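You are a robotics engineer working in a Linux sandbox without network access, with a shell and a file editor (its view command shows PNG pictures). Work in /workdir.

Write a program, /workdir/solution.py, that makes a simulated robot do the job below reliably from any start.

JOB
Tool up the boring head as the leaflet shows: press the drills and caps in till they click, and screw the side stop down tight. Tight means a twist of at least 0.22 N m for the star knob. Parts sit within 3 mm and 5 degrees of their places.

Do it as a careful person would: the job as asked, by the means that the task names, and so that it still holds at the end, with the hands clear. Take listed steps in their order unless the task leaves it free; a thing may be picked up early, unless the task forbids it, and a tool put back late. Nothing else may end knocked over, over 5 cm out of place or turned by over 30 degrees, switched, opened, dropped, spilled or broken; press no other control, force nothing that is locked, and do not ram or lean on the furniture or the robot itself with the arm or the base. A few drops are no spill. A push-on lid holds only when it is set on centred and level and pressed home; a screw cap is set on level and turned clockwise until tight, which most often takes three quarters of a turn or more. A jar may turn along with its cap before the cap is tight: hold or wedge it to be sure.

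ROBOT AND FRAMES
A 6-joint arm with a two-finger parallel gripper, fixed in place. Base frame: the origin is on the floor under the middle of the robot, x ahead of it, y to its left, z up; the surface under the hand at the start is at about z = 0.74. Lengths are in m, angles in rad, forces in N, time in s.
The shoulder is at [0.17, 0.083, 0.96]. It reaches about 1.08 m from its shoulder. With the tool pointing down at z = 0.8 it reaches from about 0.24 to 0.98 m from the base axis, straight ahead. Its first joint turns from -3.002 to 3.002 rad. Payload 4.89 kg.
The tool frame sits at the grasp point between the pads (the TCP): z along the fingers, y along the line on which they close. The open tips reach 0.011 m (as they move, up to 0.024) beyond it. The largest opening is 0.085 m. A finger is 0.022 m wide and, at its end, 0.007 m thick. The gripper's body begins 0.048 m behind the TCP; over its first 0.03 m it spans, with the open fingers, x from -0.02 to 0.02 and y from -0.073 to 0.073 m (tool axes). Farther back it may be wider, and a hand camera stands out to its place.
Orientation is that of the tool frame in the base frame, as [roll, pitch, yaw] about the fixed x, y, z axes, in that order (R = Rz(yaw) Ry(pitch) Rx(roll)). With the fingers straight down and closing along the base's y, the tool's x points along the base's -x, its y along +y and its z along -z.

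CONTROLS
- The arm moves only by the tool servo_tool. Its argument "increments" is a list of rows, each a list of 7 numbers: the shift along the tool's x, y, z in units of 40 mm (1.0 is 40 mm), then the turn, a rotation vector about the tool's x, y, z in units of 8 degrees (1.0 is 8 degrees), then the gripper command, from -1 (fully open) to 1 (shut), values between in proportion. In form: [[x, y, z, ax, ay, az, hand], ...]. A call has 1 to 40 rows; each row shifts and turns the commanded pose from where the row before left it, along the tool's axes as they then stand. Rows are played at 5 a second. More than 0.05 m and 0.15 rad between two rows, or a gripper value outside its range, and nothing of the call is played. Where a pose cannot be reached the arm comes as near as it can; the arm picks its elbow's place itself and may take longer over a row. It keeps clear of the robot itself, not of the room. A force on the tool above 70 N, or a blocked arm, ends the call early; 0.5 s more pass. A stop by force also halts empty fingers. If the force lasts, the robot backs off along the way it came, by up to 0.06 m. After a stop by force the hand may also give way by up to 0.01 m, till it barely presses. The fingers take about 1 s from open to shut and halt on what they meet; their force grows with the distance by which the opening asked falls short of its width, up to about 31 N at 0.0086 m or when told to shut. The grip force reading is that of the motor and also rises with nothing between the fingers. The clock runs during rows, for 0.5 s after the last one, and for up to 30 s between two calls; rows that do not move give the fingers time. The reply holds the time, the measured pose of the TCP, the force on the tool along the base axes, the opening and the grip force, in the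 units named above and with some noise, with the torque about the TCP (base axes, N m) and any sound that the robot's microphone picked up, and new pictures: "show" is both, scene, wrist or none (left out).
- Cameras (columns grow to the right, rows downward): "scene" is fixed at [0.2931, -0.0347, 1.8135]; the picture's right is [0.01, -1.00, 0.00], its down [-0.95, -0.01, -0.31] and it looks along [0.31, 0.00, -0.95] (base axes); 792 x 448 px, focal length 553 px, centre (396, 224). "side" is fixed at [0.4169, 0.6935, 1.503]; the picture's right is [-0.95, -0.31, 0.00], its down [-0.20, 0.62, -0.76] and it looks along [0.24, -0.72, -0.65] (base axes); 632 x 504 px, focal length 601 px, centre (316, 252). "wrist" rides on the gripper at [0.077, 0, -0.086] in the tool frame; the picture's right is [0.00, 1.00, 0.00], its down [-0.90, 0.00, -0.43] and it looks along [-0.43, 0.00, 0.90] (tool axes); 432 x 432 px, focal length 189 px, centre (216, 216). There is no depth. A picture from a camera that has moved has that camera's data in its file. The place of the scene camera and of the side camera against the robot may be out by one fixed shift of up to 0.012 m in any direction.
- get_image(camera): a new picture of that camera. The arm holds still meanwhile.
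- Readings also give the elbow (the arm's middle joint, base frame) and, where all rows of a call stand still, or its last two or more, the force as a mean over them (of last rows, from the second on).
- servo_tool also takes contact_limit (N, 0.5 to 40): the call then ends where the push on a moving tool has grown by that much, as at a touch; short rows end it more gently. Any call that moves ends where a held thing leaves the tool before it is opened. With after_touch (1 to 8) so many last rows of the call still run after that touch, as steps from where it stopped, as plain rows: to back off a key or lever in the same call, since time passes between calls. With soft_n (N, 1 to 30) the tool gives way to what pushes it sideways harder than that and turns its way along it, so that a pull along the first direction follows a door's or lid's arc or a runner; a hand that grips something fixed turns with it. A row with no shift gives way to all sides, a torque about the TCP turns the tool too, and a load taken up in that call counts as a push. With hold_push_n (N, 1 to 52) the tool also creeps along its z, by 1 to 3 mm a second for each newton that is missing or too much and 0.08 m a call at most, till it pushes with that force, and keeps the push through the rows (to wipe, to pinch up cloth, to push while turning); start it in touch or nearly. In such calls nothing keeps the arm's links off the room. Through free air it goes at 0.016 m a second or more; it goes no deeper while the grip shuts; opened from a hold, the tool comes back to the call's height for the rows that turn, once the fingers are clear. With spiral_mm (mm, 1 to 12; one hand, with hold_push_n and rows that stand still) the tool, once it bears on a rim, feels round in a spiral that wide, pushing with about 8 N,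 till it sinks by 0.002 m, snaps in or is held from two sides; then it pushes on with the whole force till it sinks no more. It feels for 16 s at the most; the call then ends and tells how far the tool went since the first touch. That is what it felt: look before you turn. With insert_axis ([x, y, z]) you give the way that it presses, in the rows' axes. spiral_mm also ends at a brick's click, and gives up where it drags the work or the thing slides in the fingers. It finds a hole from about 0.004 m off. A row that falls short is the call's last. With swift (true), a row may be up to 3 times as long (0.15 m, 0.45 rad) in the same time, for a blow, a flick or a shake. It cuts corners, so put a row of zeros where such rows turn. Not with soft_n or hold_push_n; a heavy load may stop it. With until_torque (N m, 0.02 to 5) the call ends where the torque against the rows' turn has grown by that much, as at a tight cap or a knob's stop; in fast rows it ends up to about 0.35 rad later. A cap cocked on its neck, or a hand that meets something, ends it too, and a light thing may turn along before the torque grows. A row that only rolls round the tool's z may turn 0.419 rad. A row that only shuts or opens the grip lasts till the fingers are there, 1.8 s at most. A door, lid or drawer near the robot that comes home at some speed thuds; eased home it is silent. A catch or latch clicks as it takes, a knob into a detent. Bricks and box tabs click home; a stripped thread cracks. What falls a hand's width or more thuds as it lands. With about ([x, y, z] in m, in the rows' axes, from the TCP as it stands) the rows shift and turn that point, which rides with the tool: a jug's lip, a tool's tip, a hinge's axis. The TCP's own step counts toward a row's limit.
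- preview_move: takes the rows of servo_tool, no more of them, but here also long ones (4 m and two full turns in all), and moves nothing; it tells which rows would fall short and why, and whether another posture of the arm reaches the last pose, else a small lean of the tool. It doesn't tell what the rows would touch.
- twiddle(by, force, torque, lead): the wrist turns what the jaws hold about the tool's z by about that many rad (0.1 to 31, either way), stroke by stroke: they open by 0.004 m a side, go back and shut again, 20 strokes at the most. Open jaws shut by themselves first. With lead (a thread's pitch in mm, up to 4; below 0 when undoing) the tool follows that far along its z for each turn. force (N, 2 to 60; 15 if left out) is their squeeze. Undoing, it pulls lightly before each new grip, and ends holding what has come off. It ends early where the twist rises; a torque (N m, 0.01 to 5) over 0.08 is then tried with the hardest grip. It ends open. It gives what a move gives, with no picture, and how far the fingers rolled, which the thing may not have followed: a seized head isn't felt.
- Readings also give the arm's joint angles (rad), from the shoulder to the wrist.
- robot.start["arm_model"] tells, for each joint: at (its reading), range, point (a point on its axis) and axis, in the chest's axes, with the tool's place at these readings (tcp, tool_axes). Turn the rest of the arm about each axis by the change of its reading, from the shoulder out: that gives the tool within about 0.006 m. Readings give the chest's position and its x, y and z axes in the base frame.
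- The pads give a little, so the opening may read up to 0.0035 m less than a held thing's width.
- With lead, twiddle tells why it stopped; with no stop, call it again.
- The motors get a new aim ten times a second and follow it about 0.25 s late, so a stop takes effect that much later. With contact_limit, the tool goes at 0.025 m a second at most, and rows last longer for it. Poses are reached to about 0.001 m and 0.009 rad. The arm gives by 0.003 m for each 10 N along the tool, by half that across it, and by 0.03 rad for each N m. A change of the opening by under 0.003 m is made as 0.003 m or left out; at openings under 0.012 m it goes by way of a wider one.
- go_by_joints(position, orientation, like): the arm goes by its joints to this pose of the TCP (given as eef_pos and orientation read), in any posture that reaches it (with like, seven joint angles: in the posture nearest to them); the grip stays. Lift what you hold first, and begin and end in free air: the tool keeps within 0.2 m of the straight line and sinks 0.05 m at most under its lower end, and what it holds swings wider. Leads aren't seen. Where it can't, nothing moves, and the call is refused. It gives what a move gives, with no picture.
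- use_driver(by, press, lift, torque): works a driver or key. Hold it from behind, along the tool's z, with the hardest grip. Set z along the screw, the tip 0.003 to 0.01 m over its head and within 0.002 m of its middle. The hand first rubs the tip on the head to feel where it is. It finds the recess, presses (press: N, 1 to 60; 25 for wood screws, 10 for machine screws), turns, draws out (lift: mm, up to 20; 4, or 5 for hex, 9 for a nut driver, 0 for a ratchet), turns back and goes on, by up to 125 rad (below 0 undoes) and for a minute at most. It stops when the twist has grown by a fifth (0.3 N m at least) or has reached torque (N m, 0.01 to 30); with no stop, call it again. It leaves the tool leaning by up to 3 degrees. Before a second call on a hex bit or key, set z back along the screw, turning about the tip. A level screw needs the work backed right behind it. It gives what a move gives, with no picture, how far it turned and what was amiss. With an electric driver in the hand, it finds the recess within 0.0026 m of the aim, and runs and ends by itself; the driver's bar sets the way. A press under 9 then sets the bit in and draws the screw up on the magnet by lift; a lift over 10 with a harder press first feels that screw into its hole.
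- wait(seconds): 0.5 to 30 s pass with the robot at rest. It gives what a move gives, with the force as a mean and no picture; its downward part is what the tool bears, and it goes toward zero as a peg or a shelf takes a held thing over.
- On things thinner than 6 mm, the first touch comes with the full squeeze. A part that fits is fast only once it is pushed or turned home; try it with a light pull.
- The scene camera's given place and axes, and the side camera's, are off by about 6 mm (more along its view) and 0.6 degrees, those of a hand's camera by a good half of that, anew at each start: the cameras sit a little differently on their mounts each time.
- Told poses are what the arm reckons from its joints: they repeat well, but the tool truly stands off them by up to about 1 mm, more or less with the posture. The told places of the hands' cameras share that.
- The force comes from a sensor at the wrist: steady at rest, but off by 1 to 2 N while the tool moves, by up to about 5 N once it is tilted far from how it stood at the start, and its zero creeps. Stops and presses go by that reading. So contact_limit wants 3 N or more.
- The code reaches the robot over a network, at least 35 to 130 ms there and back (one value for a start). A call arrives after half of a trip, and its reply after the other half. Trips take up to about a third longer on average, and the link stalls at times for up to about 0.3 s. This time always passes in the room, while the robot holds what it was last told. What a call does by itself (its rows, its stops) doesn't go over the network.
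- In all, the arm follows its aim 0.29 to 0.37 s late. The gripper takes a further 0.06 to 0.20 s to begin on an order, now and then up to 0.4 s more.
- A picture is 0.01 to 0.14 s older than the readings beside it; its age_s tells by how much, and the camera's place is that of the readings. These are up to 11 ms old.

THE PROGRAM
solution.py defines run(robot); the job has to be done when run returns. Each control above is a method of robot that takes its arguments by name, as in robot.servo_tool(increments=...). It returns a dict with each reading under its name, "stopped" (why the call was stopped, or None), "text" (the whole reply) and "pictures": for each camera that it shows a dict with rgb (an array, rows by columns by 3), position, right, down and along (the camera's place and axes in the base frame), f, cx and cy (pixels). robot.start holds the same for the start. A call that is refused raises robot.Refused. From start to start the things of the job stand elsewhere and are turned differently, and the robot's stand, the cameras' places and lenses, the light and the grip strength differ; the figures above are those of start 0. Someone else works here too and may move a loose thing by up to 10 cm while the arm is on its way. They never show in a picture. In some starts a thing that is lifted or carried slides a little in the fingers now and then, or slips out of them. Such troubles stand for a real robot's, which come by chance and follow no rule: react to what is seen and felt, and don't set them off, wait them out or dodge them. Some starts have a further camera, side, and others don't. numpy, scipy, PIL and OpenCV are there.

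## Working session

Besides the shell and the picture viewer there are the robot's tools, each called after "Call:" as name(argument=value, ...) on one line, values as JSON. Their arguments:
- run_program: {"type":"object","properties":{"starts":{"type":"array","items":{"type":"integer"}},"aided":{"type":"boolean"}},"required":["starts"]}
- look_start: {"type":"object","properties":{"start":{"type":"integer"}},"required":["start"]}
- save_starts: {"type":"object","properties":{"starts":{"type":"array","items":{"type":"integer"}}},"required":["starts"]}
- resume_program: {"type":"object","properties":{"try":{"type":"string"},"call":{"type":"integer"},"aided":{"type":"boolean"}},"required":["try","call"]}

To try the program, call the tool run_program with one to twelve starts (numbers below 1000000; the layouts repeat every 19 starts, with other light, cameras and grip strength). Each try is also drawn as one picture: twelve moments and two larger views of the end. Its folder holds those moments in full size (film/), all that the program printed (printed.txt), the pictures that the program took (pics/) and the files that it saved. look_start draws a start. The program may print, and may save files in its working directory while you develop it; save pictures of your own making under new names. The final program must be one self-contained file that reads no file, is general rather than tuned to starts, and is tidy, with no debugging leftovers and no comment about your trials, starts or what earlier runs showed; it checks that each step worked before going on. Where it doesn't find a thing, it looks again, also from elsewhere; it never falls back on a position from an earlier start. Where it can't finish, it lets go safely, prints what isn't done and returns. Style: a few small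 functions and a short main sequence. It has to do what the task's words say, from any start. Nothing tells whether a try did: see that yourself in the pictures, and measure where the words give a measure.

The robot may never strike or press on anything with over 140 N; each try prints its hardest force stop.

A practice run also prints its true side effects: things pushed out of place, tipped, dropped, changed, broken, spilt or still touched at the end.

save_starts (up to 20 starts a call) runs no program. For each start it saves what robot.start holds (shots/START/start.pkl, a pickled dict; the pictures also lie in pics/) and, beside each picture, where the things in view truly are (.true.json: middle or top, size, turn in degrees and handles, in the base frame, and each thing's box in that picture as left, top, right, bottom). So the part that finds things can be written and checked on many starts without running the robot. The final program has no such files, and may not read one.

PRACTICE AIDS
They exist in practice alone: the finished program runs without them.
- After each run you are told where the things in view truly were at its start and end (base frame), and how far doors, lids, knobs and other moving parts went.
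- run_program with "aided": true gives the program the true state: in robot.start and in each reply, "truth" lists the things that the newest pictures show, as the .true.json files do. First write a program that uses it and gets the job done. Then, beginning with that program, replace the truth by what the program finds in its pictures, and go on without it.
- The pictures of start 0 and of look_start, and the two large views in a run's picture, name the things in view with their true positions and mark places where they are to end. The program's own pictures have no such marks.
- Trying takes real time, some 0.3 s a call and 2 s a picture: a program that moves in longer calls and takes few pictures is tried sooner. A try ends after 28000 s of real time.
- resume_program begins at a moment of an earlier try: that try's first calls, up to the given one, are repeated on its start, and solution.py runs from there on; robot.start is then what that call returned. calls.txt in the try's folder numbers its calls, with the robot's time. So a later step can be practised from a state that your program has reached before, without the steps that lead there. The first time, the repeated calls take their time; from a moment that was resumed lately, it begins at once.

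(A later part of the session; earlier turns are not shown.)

Call:
run_program(starts=[0,1,3,6,9,11,13,16], aided=true)

```text
start 0: the program ran to its end; ended at 545 s after 226 calls; force stops 0; side effects: none; picture: runs/017_start0/film.png
truly, at the start (base frame, m): side stop middle [0.539, -0.009, 0.754], turned -24.0 degrees; thick black drill middle [0.75, 0.244, 0.786], turned -90.0 degrees; medium orange drill middle [0.75, -0.302, 0.786], turned -90.0 degrees; blanking cap middle [0.764, 0.153, 0.75], turned 39.0 degrees; thin orange drill middle [0.75, 0.202, 0.786], turned -90.0 degrees; thin black drill middle [0.75, -0.386, 0.786], turned -90.0 degrees; blanking cap middle [0.611, -0.071, 0.75], turned 56.0 degrees; medium black drill middle [0.75, 0.328, 0.786], turned -90.0 degrees; thick orange drill middle [0.75, -0.344, 0.786], turned -90.0 degrees; star knob middle [0.574, -0.139, 0.756], turned 132.0 degrees
truly, at the end (base frame, m): side stop middle [0.539, -0.009, 0.754], turned -24.0 degrees; thick black drill middle [0.725, 0.09, 0.84], turned -90.0 degrees; medium orange drill middle [0.725, 0.058, 0.84], turned -1.0 degrees; blanking cap middle [0.725, 0.026, 0.817], turned 139.0 degrees; thin orange drill middle [0.725, -0.006, 0.84], turned -90.0 degrees; thin black drill middle [0.725, -0.038, 0.84], turned 0.0 degrees; blanking cap middle [0.572, 0.044, 0.756], turned 77.0 degrees; medium black drill middle [0.725, -0.102, 0.84], turned 3.0 degrees; thick orange drill middle [0.725, -0.134, 0.84], turned -92.0 degrees; star knob middle [0.574, -0.139, 0.756], turned 132.0 degrees; set-up card middle [0.95, 0.242, 0.829], turned -85.0 degrees
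Trying again: the arm did not get there: stopped in row 29: the held thing left the tool; the commanded pose is now the measured one.
Trying again: the arm did not get there: stopped in row 16: the held thing left the tool; the commanded pose is now the measured one.
Trying again: the arm did not get there: stopped in row 4: the held thing left the tool; the commanded pose is now the measured one.
Trying again: the arm did not get there: stopped in row 20: the held thing left the tool; the commanded pose is now the measured one.
Trying again: the second cap did not go in.
Stopped: the arm did not get there: stopped in row 24: the held thing left the tool; the commanded pose is now the measured one. Not fitted: second cap, side stop, star knob.

start 1: the program ran to its end; ended at 812 s after 263 calls; force stops 0; side effects: none; picture: runs/017_start1/film.png
truly, at the start (base frame, m): side stop middle [0.725, 0.116, 0.754], turned 30.0 degrees; thick black drill middle [0.9, 0.294, 0.786], turned -90.0 degrees; medium orange drill middle [0.9, -0.252, 0.786], turned -90.0 degrees; blanking cap middle [0.984, 0.267, 0.75], turned -115.0 degrees; thin orange drill middle [0.9, 0.252, 0.786], turned -90.0 degrees; thin black drill middle [0.9, -0.336, 0.786], turned -90.0 degrees; blanking cap middle [0.978, -0.006, 0.75], turned -123.0 degrees; medium black drill middle [0.9, 0.378, 0.786], turned -90.0 degrees; thick orange drill middle [0.9, -0.294, 0.786], turned -90.0 degrees; star knob middle [0.791, -0.392, 0.756], turned 76.0 degrees
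truly, at the end (base frame, m): side stop middle [0.875, -0.139, 0.812], turned -90.0 degrees; thick black drill middle [0.875, 0.14, 0.84], turned 120.0 degrees; medium orange drill middle [0.875, 0.108, 0.84], turned 114.0 degrees; blanking cap middle [0.875, 0.076, 0.817], turned -29.0 degrees; thin orange drill middle [0.875, 0.044, 0.84], turned 152.0 degrees; thin black drill middle [0.875, 0.012, 0.84], turned -15.0 degrees; blanking cap middle [0.875, -0.02, 0.817], turned -30.0 degrees; medium black drill middle [0.875, -0.052, 0.84], turned -140.0 degrees; thick orange drill middle [0.875, -0.084, 0.84], turned -89.0 degrees; star knob middle [0.875, -0.147, 0.832], turned -19.0 degrees; leaflet middle [1.173, -0.179, 0.873], turned -82.0 degrees
Trying again: the arm did not get there: stopped in row 5: the held thing left the tool; the commanded pose is now the measured one.
Trying again: the arm did not get there: stopped in row 11: the held thing left the tool; the commanded pose is now the measured one.
Trying again: the first cap is not properly in the fingers.
The head is tooled up.

start 3: the program ran to its end; ended at 683 s after 228 calls; force stops 0; side effects: none; picture: runs/017_start3/film.png
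truly, at the start (base frame, m): side stop middle [0.73, 0.318, 0.754], turned -168.0 degrees; thick black drill middle [0.9, 0.394, 0.786], turned -90.0 degrees; medium orange drill middle [0.9, -0.152, 0.786], turned -90.0 degrees; blanking cap middle [0.72, 0.115, 0.75], turned -63.0 degrees; thin orange drill middle [0.9, 0.352, 0.786], turned -90.0 degrees; thin black drill middle [0.9, -0.236, 0.786], turned -90.0 degrees; blanking cap middle [1.0, -0.002, 0.75], turned -80.0 degrees; medium black drill middle [0.9, 0.478, 0.786], turned -90.0 degrees; thick orange drill middle [0.9, -0.194, 0.786], turned -90.0 degrees; star knob middle [1.013, -0.157, 0.756], turned 13.0 degrees
truly, at the end (base frame, m): side stop middle [0.875, -0.039, 0.812], turned -90.0 degrees; thick black drill middle [0.875, 0.24, 0.84], turned -90.0 degrees; medium orange drill middle [0.875, 0.208, 0.84], turned 1.0 degrees; blanking cap middle [0.875, 0.08, 0.817], turned -176.0 degrees; thin orange drill middle [0.875, 0.144, 0.84], turned -91.0 degrees; thin black drill middle [0.875, 0.112, 0.84], turned 0.0 degrees; blanking cap middle [0.875, 0.176, 0.817], turned -43.0 degrees; medium black drill middle [0.875, 0.048, 0.84], turned -15.0 degrees; thick orange drill middle [0.875, 0.016, 0.84], turned -90.0 degrees; star knob middle [0.875, -0.045, 0.832], turned -160.0 degrees; leaflet middle [1.169, -0.075, 0.873], turned -96.0 degrees
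Trying again: the arm did not get there: stopped in row 14: the held thing left the tool; the commanded pose is now the measured one.
The head is tooled up.

start 6: the program ran to its end; ended at 807 s after 274 calls; force stops 0; side effects: none; picture: runs/017_start6/film.png
truly, at the start (base frame, m): side stop middle [0.72, 0.139, 0.754], turned -138.0 degrees; thick black drill middle [0.85, 0.294, 0.786], turned -90.0 degrees; medium orange drill middle [0.85, -0.252, 0.786], turned -90.0 degrees; blanking cap middle [0.948, 0.09, 0.75], turned -107.0 degrees; thin orange drill middle [0.85, 0.252, 0.786], turned -90.0 degrees; thin black drill middle [0.85, -0.336, 0.786], turned -90.0 degrees; blanking cap middle [0.689, -0.016, 0.75], turned -178.0 degrees; medium black drill middle [0.85, 0.378, 0.786], turned -90.0 degrees; thick orange drill middle [0.85, -0.294, 0.786], turned -90.0 degrees; star knob middle [0.772, 0.04, 0.756], turned 8.0 degrees
truly, at the end (base frame, m): side stop middle [0.825, -0.139, 0.812], turned -92.0 degrees; thick black drill middle [0.825, 0.14, 0.84], turned -91.0 degrees; medium orange drill middle [0.825, 0.108, 0.84], turned -16.0 degrees; blanking cap middle [0.825, 0.076, 0.817], turned -124.0 degrees; thin orange drill middle [0.825, 0.044, 0.84], turned -90.0 degrees; thin black drill middle [0.825, 0.012, 0.84], turned -91.0 degrees; blanking cap middle [0.825, -0.02, 0.817], turned -89.0 degrees; medium black drill middle [0.825, -0.052, 0.84], turned -139.0 degrees; thick orange drill middle [0.825, -0.084, 0.84], turned -91.0 degrees; star knob middle [0.825, -0.145, 0.832], turned -162.0 degrees; leaflet middle [1.009, -0.174, 0.873], turned -97.0 degrees
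Trying again: the arm did not get there: stopped in row 19: the held thing left the tool; the commanded pose is now the measured one.
Trying again: the arm did not get there: stopped in row 21: the held thing left the tool; the commanded pose is now the measured one.
The head is tooled up.

start 9: the program ran to its end; ended at 895 s after 351 calls; force stops 0; side effects: none; picture: runs/017_start9/film.png
truly, at the start (base frame, m): side stop middle [1.032, 0.3, 0.754], turned -6.0 degrees; thick black drill middle [0.95, 0.244, 0.786], turned -90.0 degrees; medium orange drill middle [0.95, -0.302, 0.786], turned -90.0 degrees; blanking cap middle [0.801, 0.149, 0.75], turned 38.0 degrees; thin orange drill middle [0.95, 0.202, 0.786], turned -90.0 degrees; thin black drill middle [0.95, -0.386, 0.786], turned -90.0 degrees; blanking cap middle [0.841, -0.172, 0.75], turned 27.0 degrees; medium black drill middle [0.95, 0.328, 0.786], turned -90.0 degrees; thick orange drill middle [0.95, -0.344, 0.786], turned -90.0 degrees; star knob middle [0.87, -0.039, 0.756], turned -166.0 degrees
truly, at the end (base frame, m): side stop middle [0.925, -0.189, 0.812], turned -90.0 degrees; thick black drill middle [0.925, 0.09, 0.84], turned 176.0 degrees; medium orange drill middle [0.925, 0.058, 0.84], turned 60.0 degrees; blanking cap middle [0.925, 0.026, 0.817], turned -168.0 degrees; thin orange drill middle [0.925, -0.006, 0.84], turned -89.0 degrees; thin black drill middle [0.925, -0.038, 0.84], turned -88.0 degrees; blanking cap middle [0.925, -0.07, 0.817], turned 16.0 degrees; medium black drill middle [0.925, -0.102, 0.84], turned -14.0 degrees; thick orange drill middle [0.925, -0.134, 0.84], turned -89.0 degrees; star knob middle [0.924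, -0.197, 0.832], turned -60.0 degrees; leaflet middle [1.158, -0.295, 0.873], turned -100.0 degrees
Trying again: the thick black drill is not properly in the fingers.
Trying again: the thin black drill did not click.
Trying again: the thin black drill did not click.
Trying again: the thin black drill did not click.
Trying again: the thin black drill did not click.
Trying again: the thin black drill did not click.
Trying again: the arm did not get there: stopped in row 22: the held thing left the tool; the commanded pose is now the measured one.
The head is tooled up.

start 11: the program ran to its end; ended at 733 s after 242 calls; force stops 0; side effects: none; picture: runs/017_start11/film.png
truly, at the start (base frame, m): side stop middle [0.562, 0.024, 0.754], turned -7.0 degrees; thick black drill middle [0.8, 0.294, 0.786], turned -90.0 degrees; medium orange drill middle [0.8, -0.252, 0.786], turned -90.0 degrees; blanking cap middle [0.9, 0.42, 0.75], turned 152.0 degrees; thin orange drill middle [0.8, 0.252, 0.786], turned -90.0 degrees; thin black drill middle [0.8, -0.336, 0.786], turned -90.0 degrees; blanking cap middle [0.83, -0.208, 0.75], turned 82.0 degrees; medium black drill middle [0.8, 0.378, 0.786], turned -90.0 degrees; thick orange drill middle [0.8, -0.294, 0.786], turned -90.0 degrees; star knob middle [0.894, -0.245, 0.756], turned 87.0 degrees
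truly, at the end (base frame, m): side stop middle [0.775, -0.139, 0.812], turned -90.0 degrees; thick black drill middle [0.775, 0.14, 0.84], turned -90.0 degrees; medium orange drill middle [0.775, 0.108, 0.84], turned 0.0 degrees; blanking cap middle [0.775, 0.076, 0.817], turned 130.0 degrees; thin orange drill middle [0.775, 0.044, 0.84], turned -87.0 degrees; thin black drill middle [0.775, 0.012, 0.84], turned 3.0 degrees; blanking cap middle [0.775, -0.02, 0.817], turned -78.0 degrees; medium black drill middle [0.775, -0.052, 0.84], turned -46.0 degrees; thick orange drill middle [0.775, -0.084, 0.84], turned -90.0 degrees; star knob middle [0.775, -0.147, 0.832], turned -15.0 degrees; leaflet middle [1.048, -0.154, 0.873], turned -94.0 degrees
Trying again: the arm did not get there: stopped in row 39: the held thing left the tool; the commanded pose is now the measured one.
Trying again: the arm did not get there: stopped in row 26: the held thing left the tool; the commanded pose is now the measured one.
The head is tooled up.

start 13: the program ran to its end; ended at 849 s after 261 calls; force stops 0; side effects: none; picture: runs/017_start13/film.png
truly, at the start (base frame, m): side stop middle [0.584, 0.459, 0.754], turned -117.0 degrees; thick black drill middle [0.8, 0.394, 0.786], turned -90.0 degrees; medium orange drill middle [0.8, -0.152, 0.786], turned -90.0 degrees; blanking cap middle [0.874, 0.137, 0.75], turned 13.0 degrees; thin orange drill middle [0.8, 0.352, 0.786], turned -90.0 degrees; thin black drill middle [0.8, -0.236, 0.786], turned -90.0 degrees; blanking cap middle [0.865, 0.051, 0.75], turned -121.0 degrees; medium black drill middle [0.8, 0.478, 0.786], turned -90.0 degrees; thick orange drill middle [0.8,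 -0.194, 0.786], turned -90.0 degrees; star knob middle [0.717, 0.018, 0.756], turned 167.0 degrees
truly, at the end (base frame, m): side stop middle [0.775, -0.039, 0.812], turned -90.0 degrees; thick black drill middle [0.775, 0.24, 0.84], turned 134.0 degrees; medium orange drill middle [0.775, 0.208, 0.84], turned -16.0 degrees; blanking cap middle [0.775, 0.08, 0.817], turned -124.0 degrees; thin orange drill middle [0.775, 0.144, 0.84], turned 148.0 degrees; thin black drill middle [0.775, 0.112, 0.84], turned -16.0 degrees; blanking cap middle [0.775, 0.176, 0.817], turned -92.0 degrees; medium black drill middle [0.775, 0.048, 0.84], turned 134.0 degrees; thick orange drill middle [0.775, 0.016, 0.84], turned -91.0 degrees; star knob middle [0.775, -0.047, 0.832], turned 8.0 degrees; leaflet middle [1.034, -0.05, 0.873], turned -85.0 degrees
Trying again: the first cap is not where it was.
Trying again: the side stop did not go in.
The head is tooled up.

start 16: the program ran to its end; ended at 681 s after 219 calls; force stops 0; side effects: none; picture: runs/017_start16/film.png
truly, at the start (base frame, m): side stop middle [0.72, 0.3, 0.754], turned 149.0 degrees; thick black drill middle [0.9, 0.344, 0.786], turned -90.0 degrees; medium orange drill middle [0.9, -0.202, 0.786], turned -90.0 degrees; blanking cap middle [0.97, 0.085, 0.75], turned -123.0 degrees; thin orange drill middle [0.9, 0.302, 0.786], turned -90.0 degrees; thin black drill middle [0.9, -0.286, 0.786], turned -90.0 degrees; blanking cap middle [0.978, 0.004, 0.75], turned -155.0 degrees; medium black drill middle [0.9, 0.428, 0.786], turned -90.0 degrees; thick orange drill middle [0.9, -0.244, 0.786], turned -90.0 degrees; star knob middle [0.65, -0.134, 0.756], turned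 113.0 degrees
truly, at the end (base frame, m): side stop middle [0.875, -0.089, 0.812], turned -90.0 degrees; thick black drill middle [0.875, 0.19, 0.84], turned -90.0 degrees; medium orange drill middle [0.875, 0.158, 0.84], turned -165.0 degrees; blanking cap middle [0.875, 0.03, 0.817], turned -133.0 degrees; thin orange drill middle [0.875, 0.094, 0.84], turned -90.0 degrees; thin black drill middle [0.875, 0.062, 0.84], turned -180.0 degrees; blanking cap middle [0.875, 0.126, 0.817], turned -132.0 degrees; medium black drill middle [0.875, -0.002, 0.84], turned -30.0 degrees; thick orange drill middle [0.875, -0.034, 0.84], turned -150.0 degrees; star knob middle [0.876, -0.096, 0.832], turned 80.0 degrees; leaflet middle [1.154, -0.146, 0.873], turned -103.0 degrees
The head is tooled up.
```

```bash
cd /workdir; n=$(grep -n "bring thin black" runs/017_start9/dev.txt | head -1 | cut -d: -f1); sed -n "$n,+62p" runs/017_start9/dev.txt | cut -c1-210; grep -n "snap" runs/017_start9/dev.txt | cut -c1-170
```

```text
> bring thin black drill
> next_move thin black drill
< last=True leans 24 24 width 18.8 open 34.8 goal [ 0.9249 -0.038   0.8019] cpu 0.1
> take thin black drill
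  104 servo n=20  t=250 p=[0.9455, -0.383, 0.8586] err=[0.1, 0.5, -2.4] a=0.012 gap=34.8 F=[-1, 1, 0]  
> still_there thin black drill
  105 pic wrist
< still_there 1.0 (array([ 0.9503, -0.3863,  0.786 ]), 0)
  106 servo n=2 {'contact_limit': 8} t=254 p=[0.9454, -0.3828, 0.7914] err=[0.0, 0.7, -0.0] a=0.008 gap=34.8 F=[-1, 1, 1]  
  107 servo n=1  t=255 p=[0.9453, -0.3828, 0.7914] err=[-0.1, 0.7, -0.0] a=0.008 gap=18.7 F=[-1, 1, 0]  
  108 servo n=1  t=256 p=[0.9454, -0.3831, 0.8212] err=[0.0, 0.4, -0.2] a=0.008 gap=18.7 F=[0, 1, -1]   T:inhand err tool[0.5, 0.4, -0.5] tilt 0 yaw -90.0
  109 servo n=38  t=265 p=[0.9218, -0.0441, 0.8763] err=[-0.9, -0.3, -0.0] a=0.003 gap=18.7 F=[-1, -3, -1]   T:inhand err tool[1.2, 0.7, 0.5] tilt 0 yaw 17.0
  110 servo n=1 {'contact_limit': 8} t=267 p=[0.9237, -0.0441, 0.8479] err=[1.0, -0.3, 3.6] a=0.004 gap=18.7 F=[-1, -2, 6]   T:inhand err tool[1.4, 0.6, 1.0] tilt 0 yaw 17.0
> let_go 
  111 servo n=1  t=268 p=[0.9237, -0.0441, 0.8479] err=[1.0, -0.3, 3.6] a=0.003 gap=26.4 F=[0, -2, 0]  
  112 servo n=2  t=269 p=[0.9237, -0.0438, 0.9124] err=[1.0, -0.0, 0.0] a=0.003 gap=26.4 F=[-1, -3, 0]  
> press thin black drill
  113 servo n=1  t=271 p=[0.9237, -0.0438, 0.9125] err=[0.0, 0.0, 0.1] a=0.002 gap=0.0 F=[-1, -3, 0]  
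  114 servo n=6  t=273 p=[0.9248, -0.0374, 0.9198] err=[-0.1, 0.6, 0.9] a=0.004 gap=0.0 F=[-1, 0, 0]  
  115 servo n=1 {'contact_limit': 20} t=275 p=[0.9254, -0.0385, 0.904] err=[0.5, -0.5, 15.1] a=0.002 gap=0.0 F=[-1, -1, 1] row 1: TOUCH 
  116 servo n=1  t=276 p=[0.9242, -0.0378, 0.9185] err=[-0.7, 0.2, -0.4] a=0.002 gap=0.0 F=[-1, 0, 0]  
< press 0.0001 (array([ 0.9249, -0.038 ,  0.8409]), 0)
> press thin black drill
  117 servo n=1  t=277 p=[0.9241, -0.0379, 0.9182] err=[-0.8, 0.1, -0.7] a=0.001 gap=0.0 F=[-1, 0, -1]  
  118 servo n=1  t=278 p=[0.9241, -0.0379, 0.9182] err=[-0.8, 0.1, -0.7] a=0.001 gap=0.0 F=[-1, 0, 0]  
  119 servo n=1 {'contact_limit': 40} t=279 p=[0.9261, -0.0386, 0.9033] err=[1.2, -0.6, 14.4] a=0.014 gap=0.0 F=[0, 0, 24]  
  120 servo n=1  t=280 p=[0.9248, -0.0377, 0.9181] err=[-0.1, 0.3, -0.8] a=0.002 gap=0.0 F=[-1, 0, -1]  
< press -0.0006 (array([ 0.9249, -0.038 ,  0.8409]), 0)
Trying again: the thin black drill did not click.
> recover 
  121 servo n=2  t=281 p=[0.9249, -0.0378, 0.9682] err=[0.1, -0.1, 0.1] a=0.000 gap=0.0 F=[-1, 0, 0]  
> bring thin black drill
> next_move thin black drill
< last=True leans 0 0 width 18.8 open 34.8 goal [ 0.9249 -0.038   0.8019] cpu 0.1
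> take thin black drill
  122 servo n=21  t=286 p=[0.9247, -0.0378, 0.9169] err=[-0.2, 0.2, 1.0] a=0.003 gap=34.8 F=[-1, -1, 0]  
> still_there thin black drill
  123 pic wrist
< still_there 1.0 (array([ 0.9249, -0.038 ,  0.8409]), 0)
  124 servo n=2 {'contact_limit': 8} t=290 p=[0.9245, -0.0381, 0.8438] err=[-0.4, -0.1, -0.2] a=0.009 gap=34.8 F=[-1, 0, 0]  
  125 servo n=1  t=292 p=[0.9247, -0.0379, 0.8437] err=[-0.2, 0.1, -0.3] a=0.008 gap=18.7 F=[0, 1, 0]  
  126 servo n=1  t=293 p=[0.9248, -0.0381, 0.874] err=[-0.1, -0.1, 0.0] a=0.008 gap=18.7 F=[-1, 0, -1]   T:inhand err tool[-0.7, -0.4, -0.8] tilt 1 yaw 18.0
  127 servo n=9  t=295 p=[0.9251, -0.0382, 0.8735] err=[0.3, -0.4, -0.2] a=0.007 gap=18.7 F=[-1, 0, -1]   T:inhand err tool[-0.6, 0.0, -0.3] tilt 0 yaw -27.0
  128 servo n=1 {'contact_limit': 8} t=297 p=[0.9251, -0.0377, 0.8437] err=[0.3, 0.1, 2.0] a=0.001 gap=18.5 F=[-1, 0, 3]   T:inhand err tool[-0.4, -1.1, -0.1] tilt 0 yaw -27.0
> let_go 
  129 servo n=1  t=299 p=[0.924, -0.0379, 0.8415] err=[-0.8, -0.1, -0.2] a=0.002 gap=26.4 F=[-1, -1, 0]  
  130 servo n=2  t=300 p=[0.9248, -0.0378, 0.9158] err=[-0.0, 0.0, -0.3] a=0.001 gap=26.4 F=[-1, 0, 0]  
> press thin black drill
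  131 servo n=1  t=301 p=[0.9248, -0.0378, 0.9162] err=[0.0, 0.0, 0.4] a=0.002 gap=0.0 F=[0, -1, 0]  
  132 servo n=2  t=302 p=[0.9248, -0.038, 0.9196] err=[-0.1, 0.0, 0.7] a=0.010 gap=0.0 F=[-1, 0, -1]  
  133 servo n=1 {'contact_limit': 20} t=305 p=[0.9257, -0.0382, 0.904] err=[0.8, -0.2, 15.1] a=0.013 gap=0.0 F=[-1, 0, 2] row 1: TOUCH 
  134 servo n=1  t=306 p=[0.9238, -0.0375, 0.9173] err=[-1.1, 0.5, -1.6] a=0.011 gap=0.0 F=[-1, -1, -1]  
< press 0.0001 (array([ 0.9249, -0.038 ,  0.8409]), 0)
> press thin black drill
  135 servo n=1  t=306 p=[0.9237, -0.0377, 0.9178] err=[-1.2, 0.3, -1.1] a=0.010 gap=0.0 F=[-1, 0, -1]  
  136 servo n=1  t=307 p=[0.9238, -0.0377, 0.9178] err=[-1.1, 0.3, -1.1] a=0.009 gap=0.0 F=[-1, 0, -1]  
  137 servo n=1 {'contact_limit': 40} t=309 p=[0.9267, -0.038, 0.9032] err=[1.8, 0.0, 14.3] a=0.009 gap=0.0 F=[-1, 0, 24]  
  138 servo n=1  t=310 p=[0.9248, -0.038, 0.9187] err=[-0.1, 0.0, -0.2] a=0.006 gap=0.0 F=[-1, -1, 0]  
< press -0.0007 (array([ 0.9249, -0.038 ,  0.8409]), 0)
Trying again: the thin black drill did not click.
> recover 
  139 servo n=2  t=311 p=[0.9251, -0.0381, 0.9691] err=[0.3, -0.1, 0.4] a=0.004 gap=0.0 F=[-1, -1, 0]  
> bring thin black drill
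87:  48 servo n=1 {'contact_limit': 20} t=127 p=[0.9257, 0.09, 0.9031] err=[0.8, 0.0, 14.2] a=0.005 gap=0.0 F=[-1, 0, 1] row 1: TOUCH snap
109:  61 servo n=1 {'contact_limit': 20} t=156 p=[0.9252, -0.1341, 0.9032] err=[0.4, -0.1, 14.3] a=0.003 gap=0.0 F=[0, -1, 2] row 1: TOUCH snap
132:  75 servo n=1 {'contact_limit': 20} t=186 p=[0.9246, 0.0579, 0.903] err=[-0.3, -0.1, 14.1] a=0.007 gap=0.0 F=[-2, 0, 4] row 1: TOUCH snap
155:  89 servo n=1 {'contact_limit': 20} t=217 p=[0.9253, -0.1022, 0.9029] err=[0.5, -0.2, 14.0] a=0.005 gap=0.0 F=[0, 0, 2] row 1: TOUCH snap
177:  102 servo n=1 {'contact_limit': 20} t=245 p=[0.9253, -0.0064, 0.9029] err=[0.4, -0.4, 14.0] a=0.005 gap=0.0 F=[-2, 0, 3] row 1: TOUCH snap
360:  209 servo n=1 {'contact_limit': 40} t=413 p=[0.9254, -0.0378, 0.9028] err=[0.5, 0.2, 13.9] a=0.010 gap=0.0 F=[-5, 0, 23]  snap
407:  237 servo n=1 {'contact_limit': 20} t=476 p=[0.9253, 0.0257, 0.8572] err=[0.4, -0.3, 14.3] a=0.006 gap=0.0 F=[0, 0, 1] row 1: TOUCH snap
498:  287 servo n=1 {'contact_limit': 20} t=588 p=[0.9245, -0.0697, 0.8571] err=[-0.3, 0.3, 14.2] a=0.006 gap=0.0 F=[-2, 0, 3] row 1: TOUCH snap
```

```bash
cd /workdir && grep -n "left the tool\|^Trying\|^> bring\|^Stopped" runs/017_start0/dev.txt | cut -c1-150; n=$(grep -n "bring second cap" runs/017_start0/dev.txt | tail -1 | cut -d: -f1); sed -n "$n,+70p" runs/017_start0/dev.txt | cut -c1-230
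```

```text
35:> bring thick black drill
57:> bring thick orange drill
77:> bring medium orange drill
99:> bring medium black drill
110:  63 servo n=40  t=167 p=[0.6141, -0.0798, 0.8188] err=[-92.6, 21.6, -55.6] a=0.040 gap=0.0 F=[0, 1, 0] row 29: the held thing left the tool; the 
111:< bring TROUBLE the arm did not get there: stopped in row 29: the held thing left the tool; the commanded pose is now the measured one
112:Trying again: the arm did not get there: stopped in row 29: the held thing left the tool; the commanded pose is now the measured one.
121:> bring medium black drill
151:  84 servo n=17  t=218 p=[0.5411, 0.1869, 0.7974] err=[-0.5, -0.7, 0.2] a=0.008 gap=0.0 F=[0, 1, 0] row 16: the held thing left the tool; the comm
152:< bring TROUBLE the arm did not get there: stopped in row 16: the held thing left the tool; the commanded pose is now the measured one
153:Trying again: the arm did not get there: stopped in row 16: the held thing left the tool; the commanded pose is now the measured one.
162:> bring medium black drill
183:  98 servo n=32  t=242 p=[0.5616, 0.1581, 0.8257] err=[-158.6, 243.8, -43.9] a=1.820 gap=0.0 F=[1, 3, -1] row 4: the held thing left the tool; the
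184:< bring TROUBLE the arm did not get there: stopped in row 4: the held thing left the tool; the commanded pose is now the measured one
185:Trying again: the arm did not get there: stopped in row 4: the held thing left the tool; the commanded pose is now the measured one.
194:> bring medium black drill
224:> bring thin orange drill
246:> bring thin black drill
268:> bring first cap
314:  166 servo n=40  t=398 p=[0.5552, -0.1398, 0.8286] err=[-97.3, 287.2, 6.6] a=0.768 gap=0.0 F=[1, 0, -1] row 20: the held thing left the tool; the
315:< bring TROUBLE the arm did not get there: stopped in row 20: the held thing left the tool; the commanded pose is now the measured one
316:Trying again: the arm did not get there: stopped in row 20: the held thing left the tool; the commanded pose is now the measured one.
325:> bring first cap
371:> bring second cap
413:Trying again: the second cap did not go in.
418:  223 servo n=27  t=538 p=[0.5655, 0.145, 0.8127] err=[11.1, -43.1, -0.2] a=0.086 gap=0.0 F=[0, 0, 0] row 24: the held thing left the tool; the co
419:< set_down TROUBLE the arm did not get there: stopped in row 24: the held thing left the tool; the commanded pose is now the measured one
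420:< recover TROUBLE the arm did not get there: stopped in row 24: the held thing left the tool; the commanded pose is now the measured one
421:Stopped: the arm did not get there: stopped in row 24: the held thing left the tool; the commanded pose is now the measured one. Not fitted: secon
> bring second cap
> locate second cap
  198 servo n=21  t=471 p=[0.6609, -0.0934, 0.8264] err=[0.7, -0.4, -0.6] a=0.007 gap=0.0 F=[0, 1, 0]  
  199 pic wrist
  200 servo n=13  t=479 p=[0.6027, -0.0824, 0.8099] err=[0.7, -0.7, -0.4] a=0.004 gap=0.0 F=[0, 1, 0]  
  201 pic wrist
> settle second cap
< settle 0.7594 (array([ 0.6106, -0.071 ,  0.75  ]), 90)
< locate  (array([ 0.6106, -0.071 ,  0.75  ]), 90)
> next_move second cap
< last=False leans 45 45 width 20.0 open 36.0 goal [ 0.7494 -0.4268  0.748 ] cpu 2.6
> take second cap
  202 servo n=8  t=484 p=[0.5967, -0.0914, 0.8079] err=[1.1, -1.2, 0.2] a=0.010 gap=36.0 F=[0, 0, 0]  
> still_there second cap
  203 pic wrist
< still_there 1.0 (array([ 0.6106, -0.071 ,  0.75  ]), 90)
  204 servo n=2 {'contact_limit': 8} t=487 p=[0.5955, -0.0902, 0.7669] err=[-0.1, 0.0, -0.8] a=0.001 gap=36.0 F=[-1, 1, 0]  
  205 servo n=1  t=489 p=[0.5955, -0.0903, 0.7671] err=[-0.1, -0.1, -0.6] a=0.008 gap=20.0 F=[0, 1, 1]  
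  206 servo n=1  t=490 p=[0.5955, -0.0904, 0.7969] err=[-0.1, -0.2, -0.8] a=0.007 gap=20.0 F=[0, 1, 0]   T:inhand err tool[-0.4, -0.3, 0.1] tilt 90 yaw -28.0
  207 servo n=40  t=498 p=[0.7024, -0.4393, 0.8189] err=[-0.2, -0.2, 0.4] a=0.006 gap=20.0 F=[-1, 1, 0]   T:inhand err tool[-0.4, 1.0, 0.2] tilt 1 yaw -135.0
  208 servo n=3  t=500 p=[0.737, -0.439, 0.8188] err=[-0.4, 0.0, 0.3] a=0.006 gap=20.0 F=[-1, 1, 0]   T:inhand err tool[-0.7, 0.8, -0.4] tilt 1 yaw -135.0
  209 servo n=1 {'contact_limit': 8} t=502 p=[0.7369, -0.4392, 0.7874] err=[-0.5, -0.2, 0.9] a=0.009 gap=20.0 F=[0, 1, 3]   T:inhand err tool[-0.1, 1.5, -0.1] tilt 2 yaw -135.0
> let_go 
  210 servo n=1  t=503 p=[0.7368, -0.4393, 0.7864] err=[-0.6, -0.3, -0.1] a=0.004 gap=28.5 F=[0, 1, 0]  
  211 servo n=2  t=504 p=[0.7369, -0.4391, 0.8266] err=[-0.5, -0.1, 0.1] a=0.003 gap=28.5 F=[-1, 1, 0]  
> next_move second cap
< last=True leans 0 0 width 19.8 open 35.8 goal [ 0.7244 -0.0696  0.8012] cpu 0.1
> take second cap
  212 servo n=22  t=509 p=[0.7495, -0.4266, 0.8284] err=[0.1, 0.2, -0.6] a=0.003 gap=35.5 F=[0, 1, 0]  
> still_there second cap
  213 pic wrist
< still_there 1.0 (array([ 0.7494, -0.4268,  0.763 ]), 0)
  214 servo n=1 {'contact_limit': 8} t=511 p=[0.7497, -0.4271, 0.7895] err=[0.3, -0.3, 0.5] a=0.003 gap=35.5 F=[0, 1, 0]  
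  215 servo n=1  t=513 p=[0.7497, -0.4271, 0.7896] err=[0.3, -0.3, 0.6] a=0.003 gap=19.5 F=[0, 1, 1]  
  216 servo n=1  t=514 p=[0.7494, -0.4268, 0.8192] err=[-0.0, 0.0, 0.2] a=0.002 gap=19.5 F=[0, 2, 0]   T:inhand err tool[-0.3, -1.4, -0.4] tilt 1 yaw -135.0
  217 servo n=38  t=522 p=[0.7232, -0.0697, 0.8737] err=[-1.6, -0.3, -0.1] a=0.004 gap=19.5 F=[0, 1, 0]   T:inhand err tool[0.4, -1.4, 4.1] tilt 1 yaw -63.0
  218 servo n=1 {'contact_limit': 8} t=524 p=[0.7245, -0.0692, 0.8491] err=[-0.3, 0.2, 7.3] a=0.004 gap=19.5 F=[0, 1, 0] row 1: TOUCH  T:inhand err tool[0.1, -0.9, 4.5] tilt 1 yaw -63.0
> feel_in 
  219 servo n=3 {'hold_push_n': 12, 'spiral_mm': 4} t=530 p=[0.7253, -0.0678, 0.8493] err=[0.8, 1.4, 0.2] a=0.022 gap=19.5 F=[-1, 0, 2] row 3: it sank and bears again, or is held from two sides; the commanded pose is now the measu
      TEXT chest position: [-0.0001, -0.0001, 0.9602] | chest axes: [[1.0, 0.0001, 0.0], [-0.0001, 1.0, 0.0], [0.0, 0.0, 1.0]] | stopped in row 3: it sank and bears again, or is held from two sides; the commanded pose is now the m
  220 servo n=1  t=531 p=[0.7254, -0.0678, 0.8493] err=[0.1, 0.0, 0.0] a=0.001 gap=19.5 F=[-1, 0, 1]   T:inhand err tool[1.1, -0.9, 4.7] tilt 2 yaw -64.0
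< bring TROUBLE the second cap did not go in
Trying again: the second cap did not go in.
> recover 
  221 servo n=1  t=532 p=[0.7254, -0.0678, 0.8493] err=[0.0, 0.0, 0.0] a=0.000 gap=19.5 F=[-1, 0, 1]   T:inhand err tool[1.1, -0.9, 4.7] tilt 2 yaw -64.0
> set_down 
  222 servo n=1  t=533 p=[0.7249, -0.0677, 0.8795] err=[-0.5, 0.1, 0.2] a=0.000 gap=19.5 F=[0, 1, 0]   T:inhand err tool[1.0, -1.4, 3.9] tilt 2 yaw -64.0
  223 servo n=27  t=538 p=[0.5655, 0.145, 0.8127] err=[11.1, -43.1, -0.2] a=0.086 gap=0.0 F=[0, 0, 0] row 24: the held thing left the tool; the commanded pose is now the measured one  T:inhand err tool[50.7, -85.8, 29.9] tilt 177 
< set_down TROUBLE the arm did not get there: stopped in row 24: the held thing left the tool; the commanded pose is now the measured one
< recover TROUBLE the arm did not get there: stopped in row 24: the held thing left the tool; the commanded pose is now the measured one
Stopped: the arm did not get there: stopped in row 24: the held thing left the tool; the commanded pose is now the measured one. Not fitted: second cap, side stop, star knob.
> withdraw 
  224 servo n=2 {'contact_limit': 5} t=541 p=[0.5661, 0.1448, 0.7635] err=[0.6, -0.2, 3.5] a=0.002 gap=0.0 F=[0, 1, 0] row 2: TOUCH  T:inhand err tool[52.4, -86.1, -18.5] tilt 180 yaw 77.0
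> let_go 
  225 servo n=1  t=543 p=[0.5653, 0.145, 0.7639] err=[-0.8, 0.2, 0.4] a=0.002 gap=8.0 F=[0, 2, 1]  
  226 servo n=6  t=545 p=[0.5649, 0.1457, 0.9995] err=[-0.4, 0.7, -0.5] a=0.002 gap=8.0 F=[0, 1, 0]  
```

```bash
cd /workdir && n=$(grep -n "side stop did not go in" runs/017_start13/dev.txt | head -1 | cut -d: -f1); sed -n "$((n-27)),+40p" runs/017_start13/dev.txt | cut -c1-230; echo; n=$(grep -n "is not where it was" runs/017_start13/dev.txt | head -1 | cut -d: -f1); sed -n "$((n-18)),+30p" runs/017_start13/dev.txt | cut -c1-200;  echo; n=$(grep -n "not properly" runs/017_start1/dev.txt | head -1 | cut -d: -f1); sed -n "$((n-8)),+24p" runs/017_start1/dev.txt | cut -c1-230
```

```text
> bring side stop
> locate side stop
  192 servo n=18  t=528 p=[0.6203, 0.5023, 0.83] err=[-0.7, -0.3, -1.0] a=0.004 gap=0.0 F=[1, 0, 0]  
  193 pic wrist
  194 servo n=11  t=532 p=[0.5856, 0.445, 0.8136] err=[-1.1, -0.9, -0.7] a=0.003 gap=0.0 F=[0, 0, 0]  
  195 pic wrist
> settle side stop
< settle 0.8897 (array([0.5847, 0.4591, 0.754 ]), 0)
< locate  (array([0.5847, 0.4591, 0.754 ]), 0)
> next_move side stop
< last=True leans 0 0 width 44.0 open 60.0 goal [ 0.7759 -0.046   0.7987] cpu 0.0
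> take side stop
  196 servo n=7  t=535 p=[0.5838, 0.4585, 0.8041] err=[-0.9, -0.6, -0.5] a=0.005 gap=60.5 F=[1, 0, 0]  
> still_there side stop
  197 pic wrist
> settle side stop
< settle 0.9084 (array([0.5848, 0.459 , 0.754 ]), 0)
< still_there 1.0 (array([0.5848, 0.459 , 0.754 ]), 0)
  198 servo n=1 {'contact_limit': 8} t=538 p=[0.5852, 0.4587, 0.7646] err=[0.4, -0.3, -0.0] a=0.007 gap=60.5 F=[0, 0, 1]  
  199 servo n=1  t=540 p=[0.5846, 0.4587, 0.7646] err=[-0.2, -0.3, -0.0] a=0.007 gap=44.0 F=[0, 0, 0]  
  200 servo n=1  t=541 p=[0.5846, 0.4584, 0.7946] err=[-0.2, -0.6, -0.0] a=0.007 gap=44.0 F=[0, -1, -1]   T:inhand err tool[0.5, -0.5, -0.0] tilt 0 yaw -118.0
  201 servo n=39  t=550 p=[0.7774, -0.0372, 0.875] err=[1.5, 2.1, 1.7] a=0.004 gap=44.0 F=[0, 0, -1]   T:inhand err tool[0.1, 0.5, 0.4] tilt 0 yaw -90.0
  202 servo n=2 {'contact_limit': 8} t=552 p=[0.7769, -0.0382, 0.8546] err=[1.0, 1.1, 33.3] a=0.004 gap=44.0 F=[0, 0, 1] row 2: TOUCH  T:inhand err tool[0.1, -0.0, -0.0] tilt 0 yaw -90.0
> feel_in 
  203 servo n=3 {'hold_push_n': 12, 'spiral_mm': 4} t=556 p=[0.7758, -0.039, 0.8385] err=[-1.1, -0.8, -16.1] a=0.004 gap=44.0 F=[0, -1, 2] row 3: it sank and bears again, or is held from two sides; the commanded pose is now the me
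      TEXT chest position: [0.0001, -0.0001, 0.9601] | chest axes: [[1.0, 0.0, 0.0], [0.0, 1.0, 0.0], [0.0, 0.0, 1.0]] | stopped in row 3: it sank and bears again, or is held from two sides; the commanded pose is now the measured 
  204 servo n=1  t=557 p=[0.7757, -0.0389, 0.8389] err=[-0.1, 0.1, 0.4] a=0.000 gap=44.0 F=[0, -1, 0]   T:inhand err tool[0.4, -0.3, 0.3] tilt 0 yaw -90.0
< bring TROUBLE the side stop did not go in
Trying again: the side stop did not go in.
> recover 
  205 servo n=1  t=558 p=[0.7758, -0.0391, 0.8392] err=[0.1, -0.2, 0.3] a=0.000 gap=44.0 F=[0, 0, 0]   T:inhand err tool[0.2, -0.2, -0.4] tilt 0 yaw -90.0
> set_down 
  206 servo n=1  t=559 p=[0.7756, -0.0388, 0.8688] err=[-0.1, 0.1, -0.1] a=0.000 gap=44.0 F=[0, 0, -1]   T:inhand err tool[0.5, -0.4, 0.2] tilt 0 yaw -90.0
  207 servo n=33  t=566 p=[0.6059, 0.3385, 0.7951] err=[0.1, 0.5, -0.3] a=0.004 gap=44.0 F=[0, -1, -1]   T:inhand err tool[0.4, -0.5, -0.5] tilt 0 yaw -150.0
  208 servo n=1 {'contact_limit': 5} t=569 p=[0.6063, 0.3377, 0.7646] err=[0.4, -0.8, 5.5] a=0.002 gap=44.0 F=[1, 0, 1] row 1: TOUCH  T:inhand err tool[0.4, 0.4, 0.0] tilt 0 yaw -150.0
> let_go 
  209 servo n=1  t=570 p=[0.6062, 0.3377, 0.7646] err=[-0.1, 0.0, 0.0] a=0.000 gap=52.5 F=[1, 0, 0]  
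  210 servo n=2  t=571 p=[0.6064, 0.3376, 0.8348] err=[0.1, -0.1, 0.2] a=0.000 gap=52.5 F=[0, 0, 0]  
> bring side stop
> locate side stop
  211 servo n=3  t=573 p=[0.6523, 0.3665, 0.8308] err=[-0.5, 0.1, -0.2] a=0.005 gap=52.0 F=[0, -1, 0]  

  100 servo n=1  t=260 p=[0.7748, 0.1121, 0.9181] err=[-1.2, 0.1, -0.6] a=0.007 gap=0.0 F=[0, 0, 0]  
< press -0.0006 (array([0.776 , 0.112 , 0.8407]), 0)
> bring first cap
> locate first cap
  101 servo n=13  t=263 p=[0.9241, 0.0529, 0.8263] err=[-1.2, -0.1, -0.7] a=0.006 gap=0.0 F=[0, 0, 0]  
  102 pic wrist
  103 servo n=11  t=271 p=[0.8645, 0.0508, 0.8255] err=[-1.1, 0.2, -0.6] a=0.011 gap=0.0 F=[1, 1, 1]  
  104 pic wrist
> settle first cap
< settle 0.8955 (array([0.8663, 0.0519, 0.75  ]), 90)
< locate  (array([0.8663, 0.0519, 0.75  ]), 90)
> next_move first cap
< last=False leans 0 0 width 20.0 open 36.0 goal [0.6174 0.2568 0.7507] cpu 6.7
> take first cap
  105 servo n=40  t=287 p=[0.8711, 0.0543, 0.8066] err=[-2.0, -0.7, -0.4] a=0.005 gap=36.0 F=[0, 0, 1]  
> still_there first cap
  106 pic wrist
< still_there 0.0 (array([0.8663, 0.0519, 0.75  ]), 90)
< take TROUBLE the first cap is not where it was
< bring TROUBLE the first cap is not where it was
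Trying again: the first cap is not where it was.
> recover 
  107 servo n=2  t=288 p=[0.8709, 0.0542, 0.857] err=[-0.2, -0.1, 0.4] a=0.001 gap=36.0 F=[0, 0, 0]  
> bring first cap
> locate first cap
  108 servo n=27  t=295 p=[0.9209, 0.0559, 0.8273] err=[0.4, 0.5, 0.3] a=0.004 gap=36.0 F=[0, 0, 1]  
  109 pic wrist
  110 servo n=8  t=302 p=[0.8571, 0.0414, 0.8109] err=[-0.1, -0.2, 0.6] a=0.002 gap=36.0 F=[0, 1, 0]  
  111 pic wrist
> settle first cap
< settle 0.8983 (array([0.8662, 0.0515, 0.75  ]), 90)

  136 servo n=11  t=348 p=[0.9795, 0.2666, 0.8052] err=[-0.3, -1.5, -2.6] a=0.011 gap=49.3 F=[-1, -1, 0]  
> still_there first cap
  137 pic wrist
> settle first cap
< settle 0.8989 (array([0.9848, 0.2679, 0.75  ]), 90)
< still_there 1.0 (array([0.9848, 0.2679, 0.75  ]), 90)
  138 servo n=1 {'contact_limit': 8} t=351 p=[0.9802, 0.2675, 0.7684] err=[0.2, -0.7, 0.6] a=0.007 gap=49.3 F=[-2, -1, 0]  
  139 servo n=1  t=352 p=[0.98, 0.2675, 0.7683] err=[-0.0, -0.7, 0.5] a=0.006 gap=19.4 F=[-2, -1, 0]  
< take TROUBLE the first cap is not properly in the fingers
< bring TROUBLE the first cap is not properly in the fingers
Trying again: the first cap is not properly in the fingers.
> recover 
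  140 servo n=1  t=353 p=[0.9801, 0.2675, 0.7683] err=[0.1, 0.0, 0.0] a=0.000 gap=19.4 F=[-2, -1, 0]   T:inhand err tool[15.7, -0.8, -3.2] tilt 90 yaw 109.0
> set_down 
  141 servo n=1 {'contact_limit': 5} t=354 p=[0.9801, 0.2675, 0.7681] err=[0.0, 0.0, 35.8] a=0.002 gap=19.4 F=[-1, -1, 0] row 1: TOUCH  T:inhand err tool[15.6, -0.8, -3.5] tilt 90 yaw 110.0
> let_go 
  142 servo n=1  t=356 p=[0.98, 0.2675, 0.7681] err=[-0.1, 0.0, 0.0] a=0.002 gap=27.4 F=[-2, 0, 0]  
  143 servo n=2  t=357 p=[0.9802, 0.2676, 0.838] err=[0.1, 0.1, -0.1] a=0.000 gap=27.4 F=[-1, 0, 0]  
> bring first cap
> locate first cap
  144 servo n=21  t=362 p=[0.9693, 0.2028, 0.8159] err=[0.4, -0.1, -0.3] a=0.004 gap=27.4 F=[-1, 0, 0]  
  145 pic wrist
  146 servo n=30  t=371 p=[0.9722, 0.2709, 0.8441] err=[-0.3, -0.2, 0.2] a=0.004 gap=27.4 F=[-1, -1, -1]  
  147 pic wrist
> settle first cap
```

```bash
cd /workdir && python dbg.py 017_start13 "102:first cap" "104:first cap" "106:first cap" && grep -c "" runs/017_start13/dev.txt && grep -h "< settle\|< still" runs/017_start*/dev.txt | awk '{print $2, substr($3,1,4)}' | sort | uniq -c | head -40
```

```text
475
      1 settle 0.38
      1 settle 0.69
      1 settle 0.73
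      2 settle 0.74
      1 settle 0.75
      4 settle 0.78
      2 settle 0.79
      3 settle 0.80
      5 settle 0.81
      4 settle 0.82
      6 settle 0.83
      7 settle 0.84
      2 settle 0.85
      5 settle 0.86
      9 settle 0.87
      9 settle 0.88
     20 settle 0.89
      9 settle 0.90
      5 settle 0.91
      6 settle 0.92
      3 settle 0.93
      3 settle 0.94
      1 still_there 0.0
    132 still_there 1.0
```

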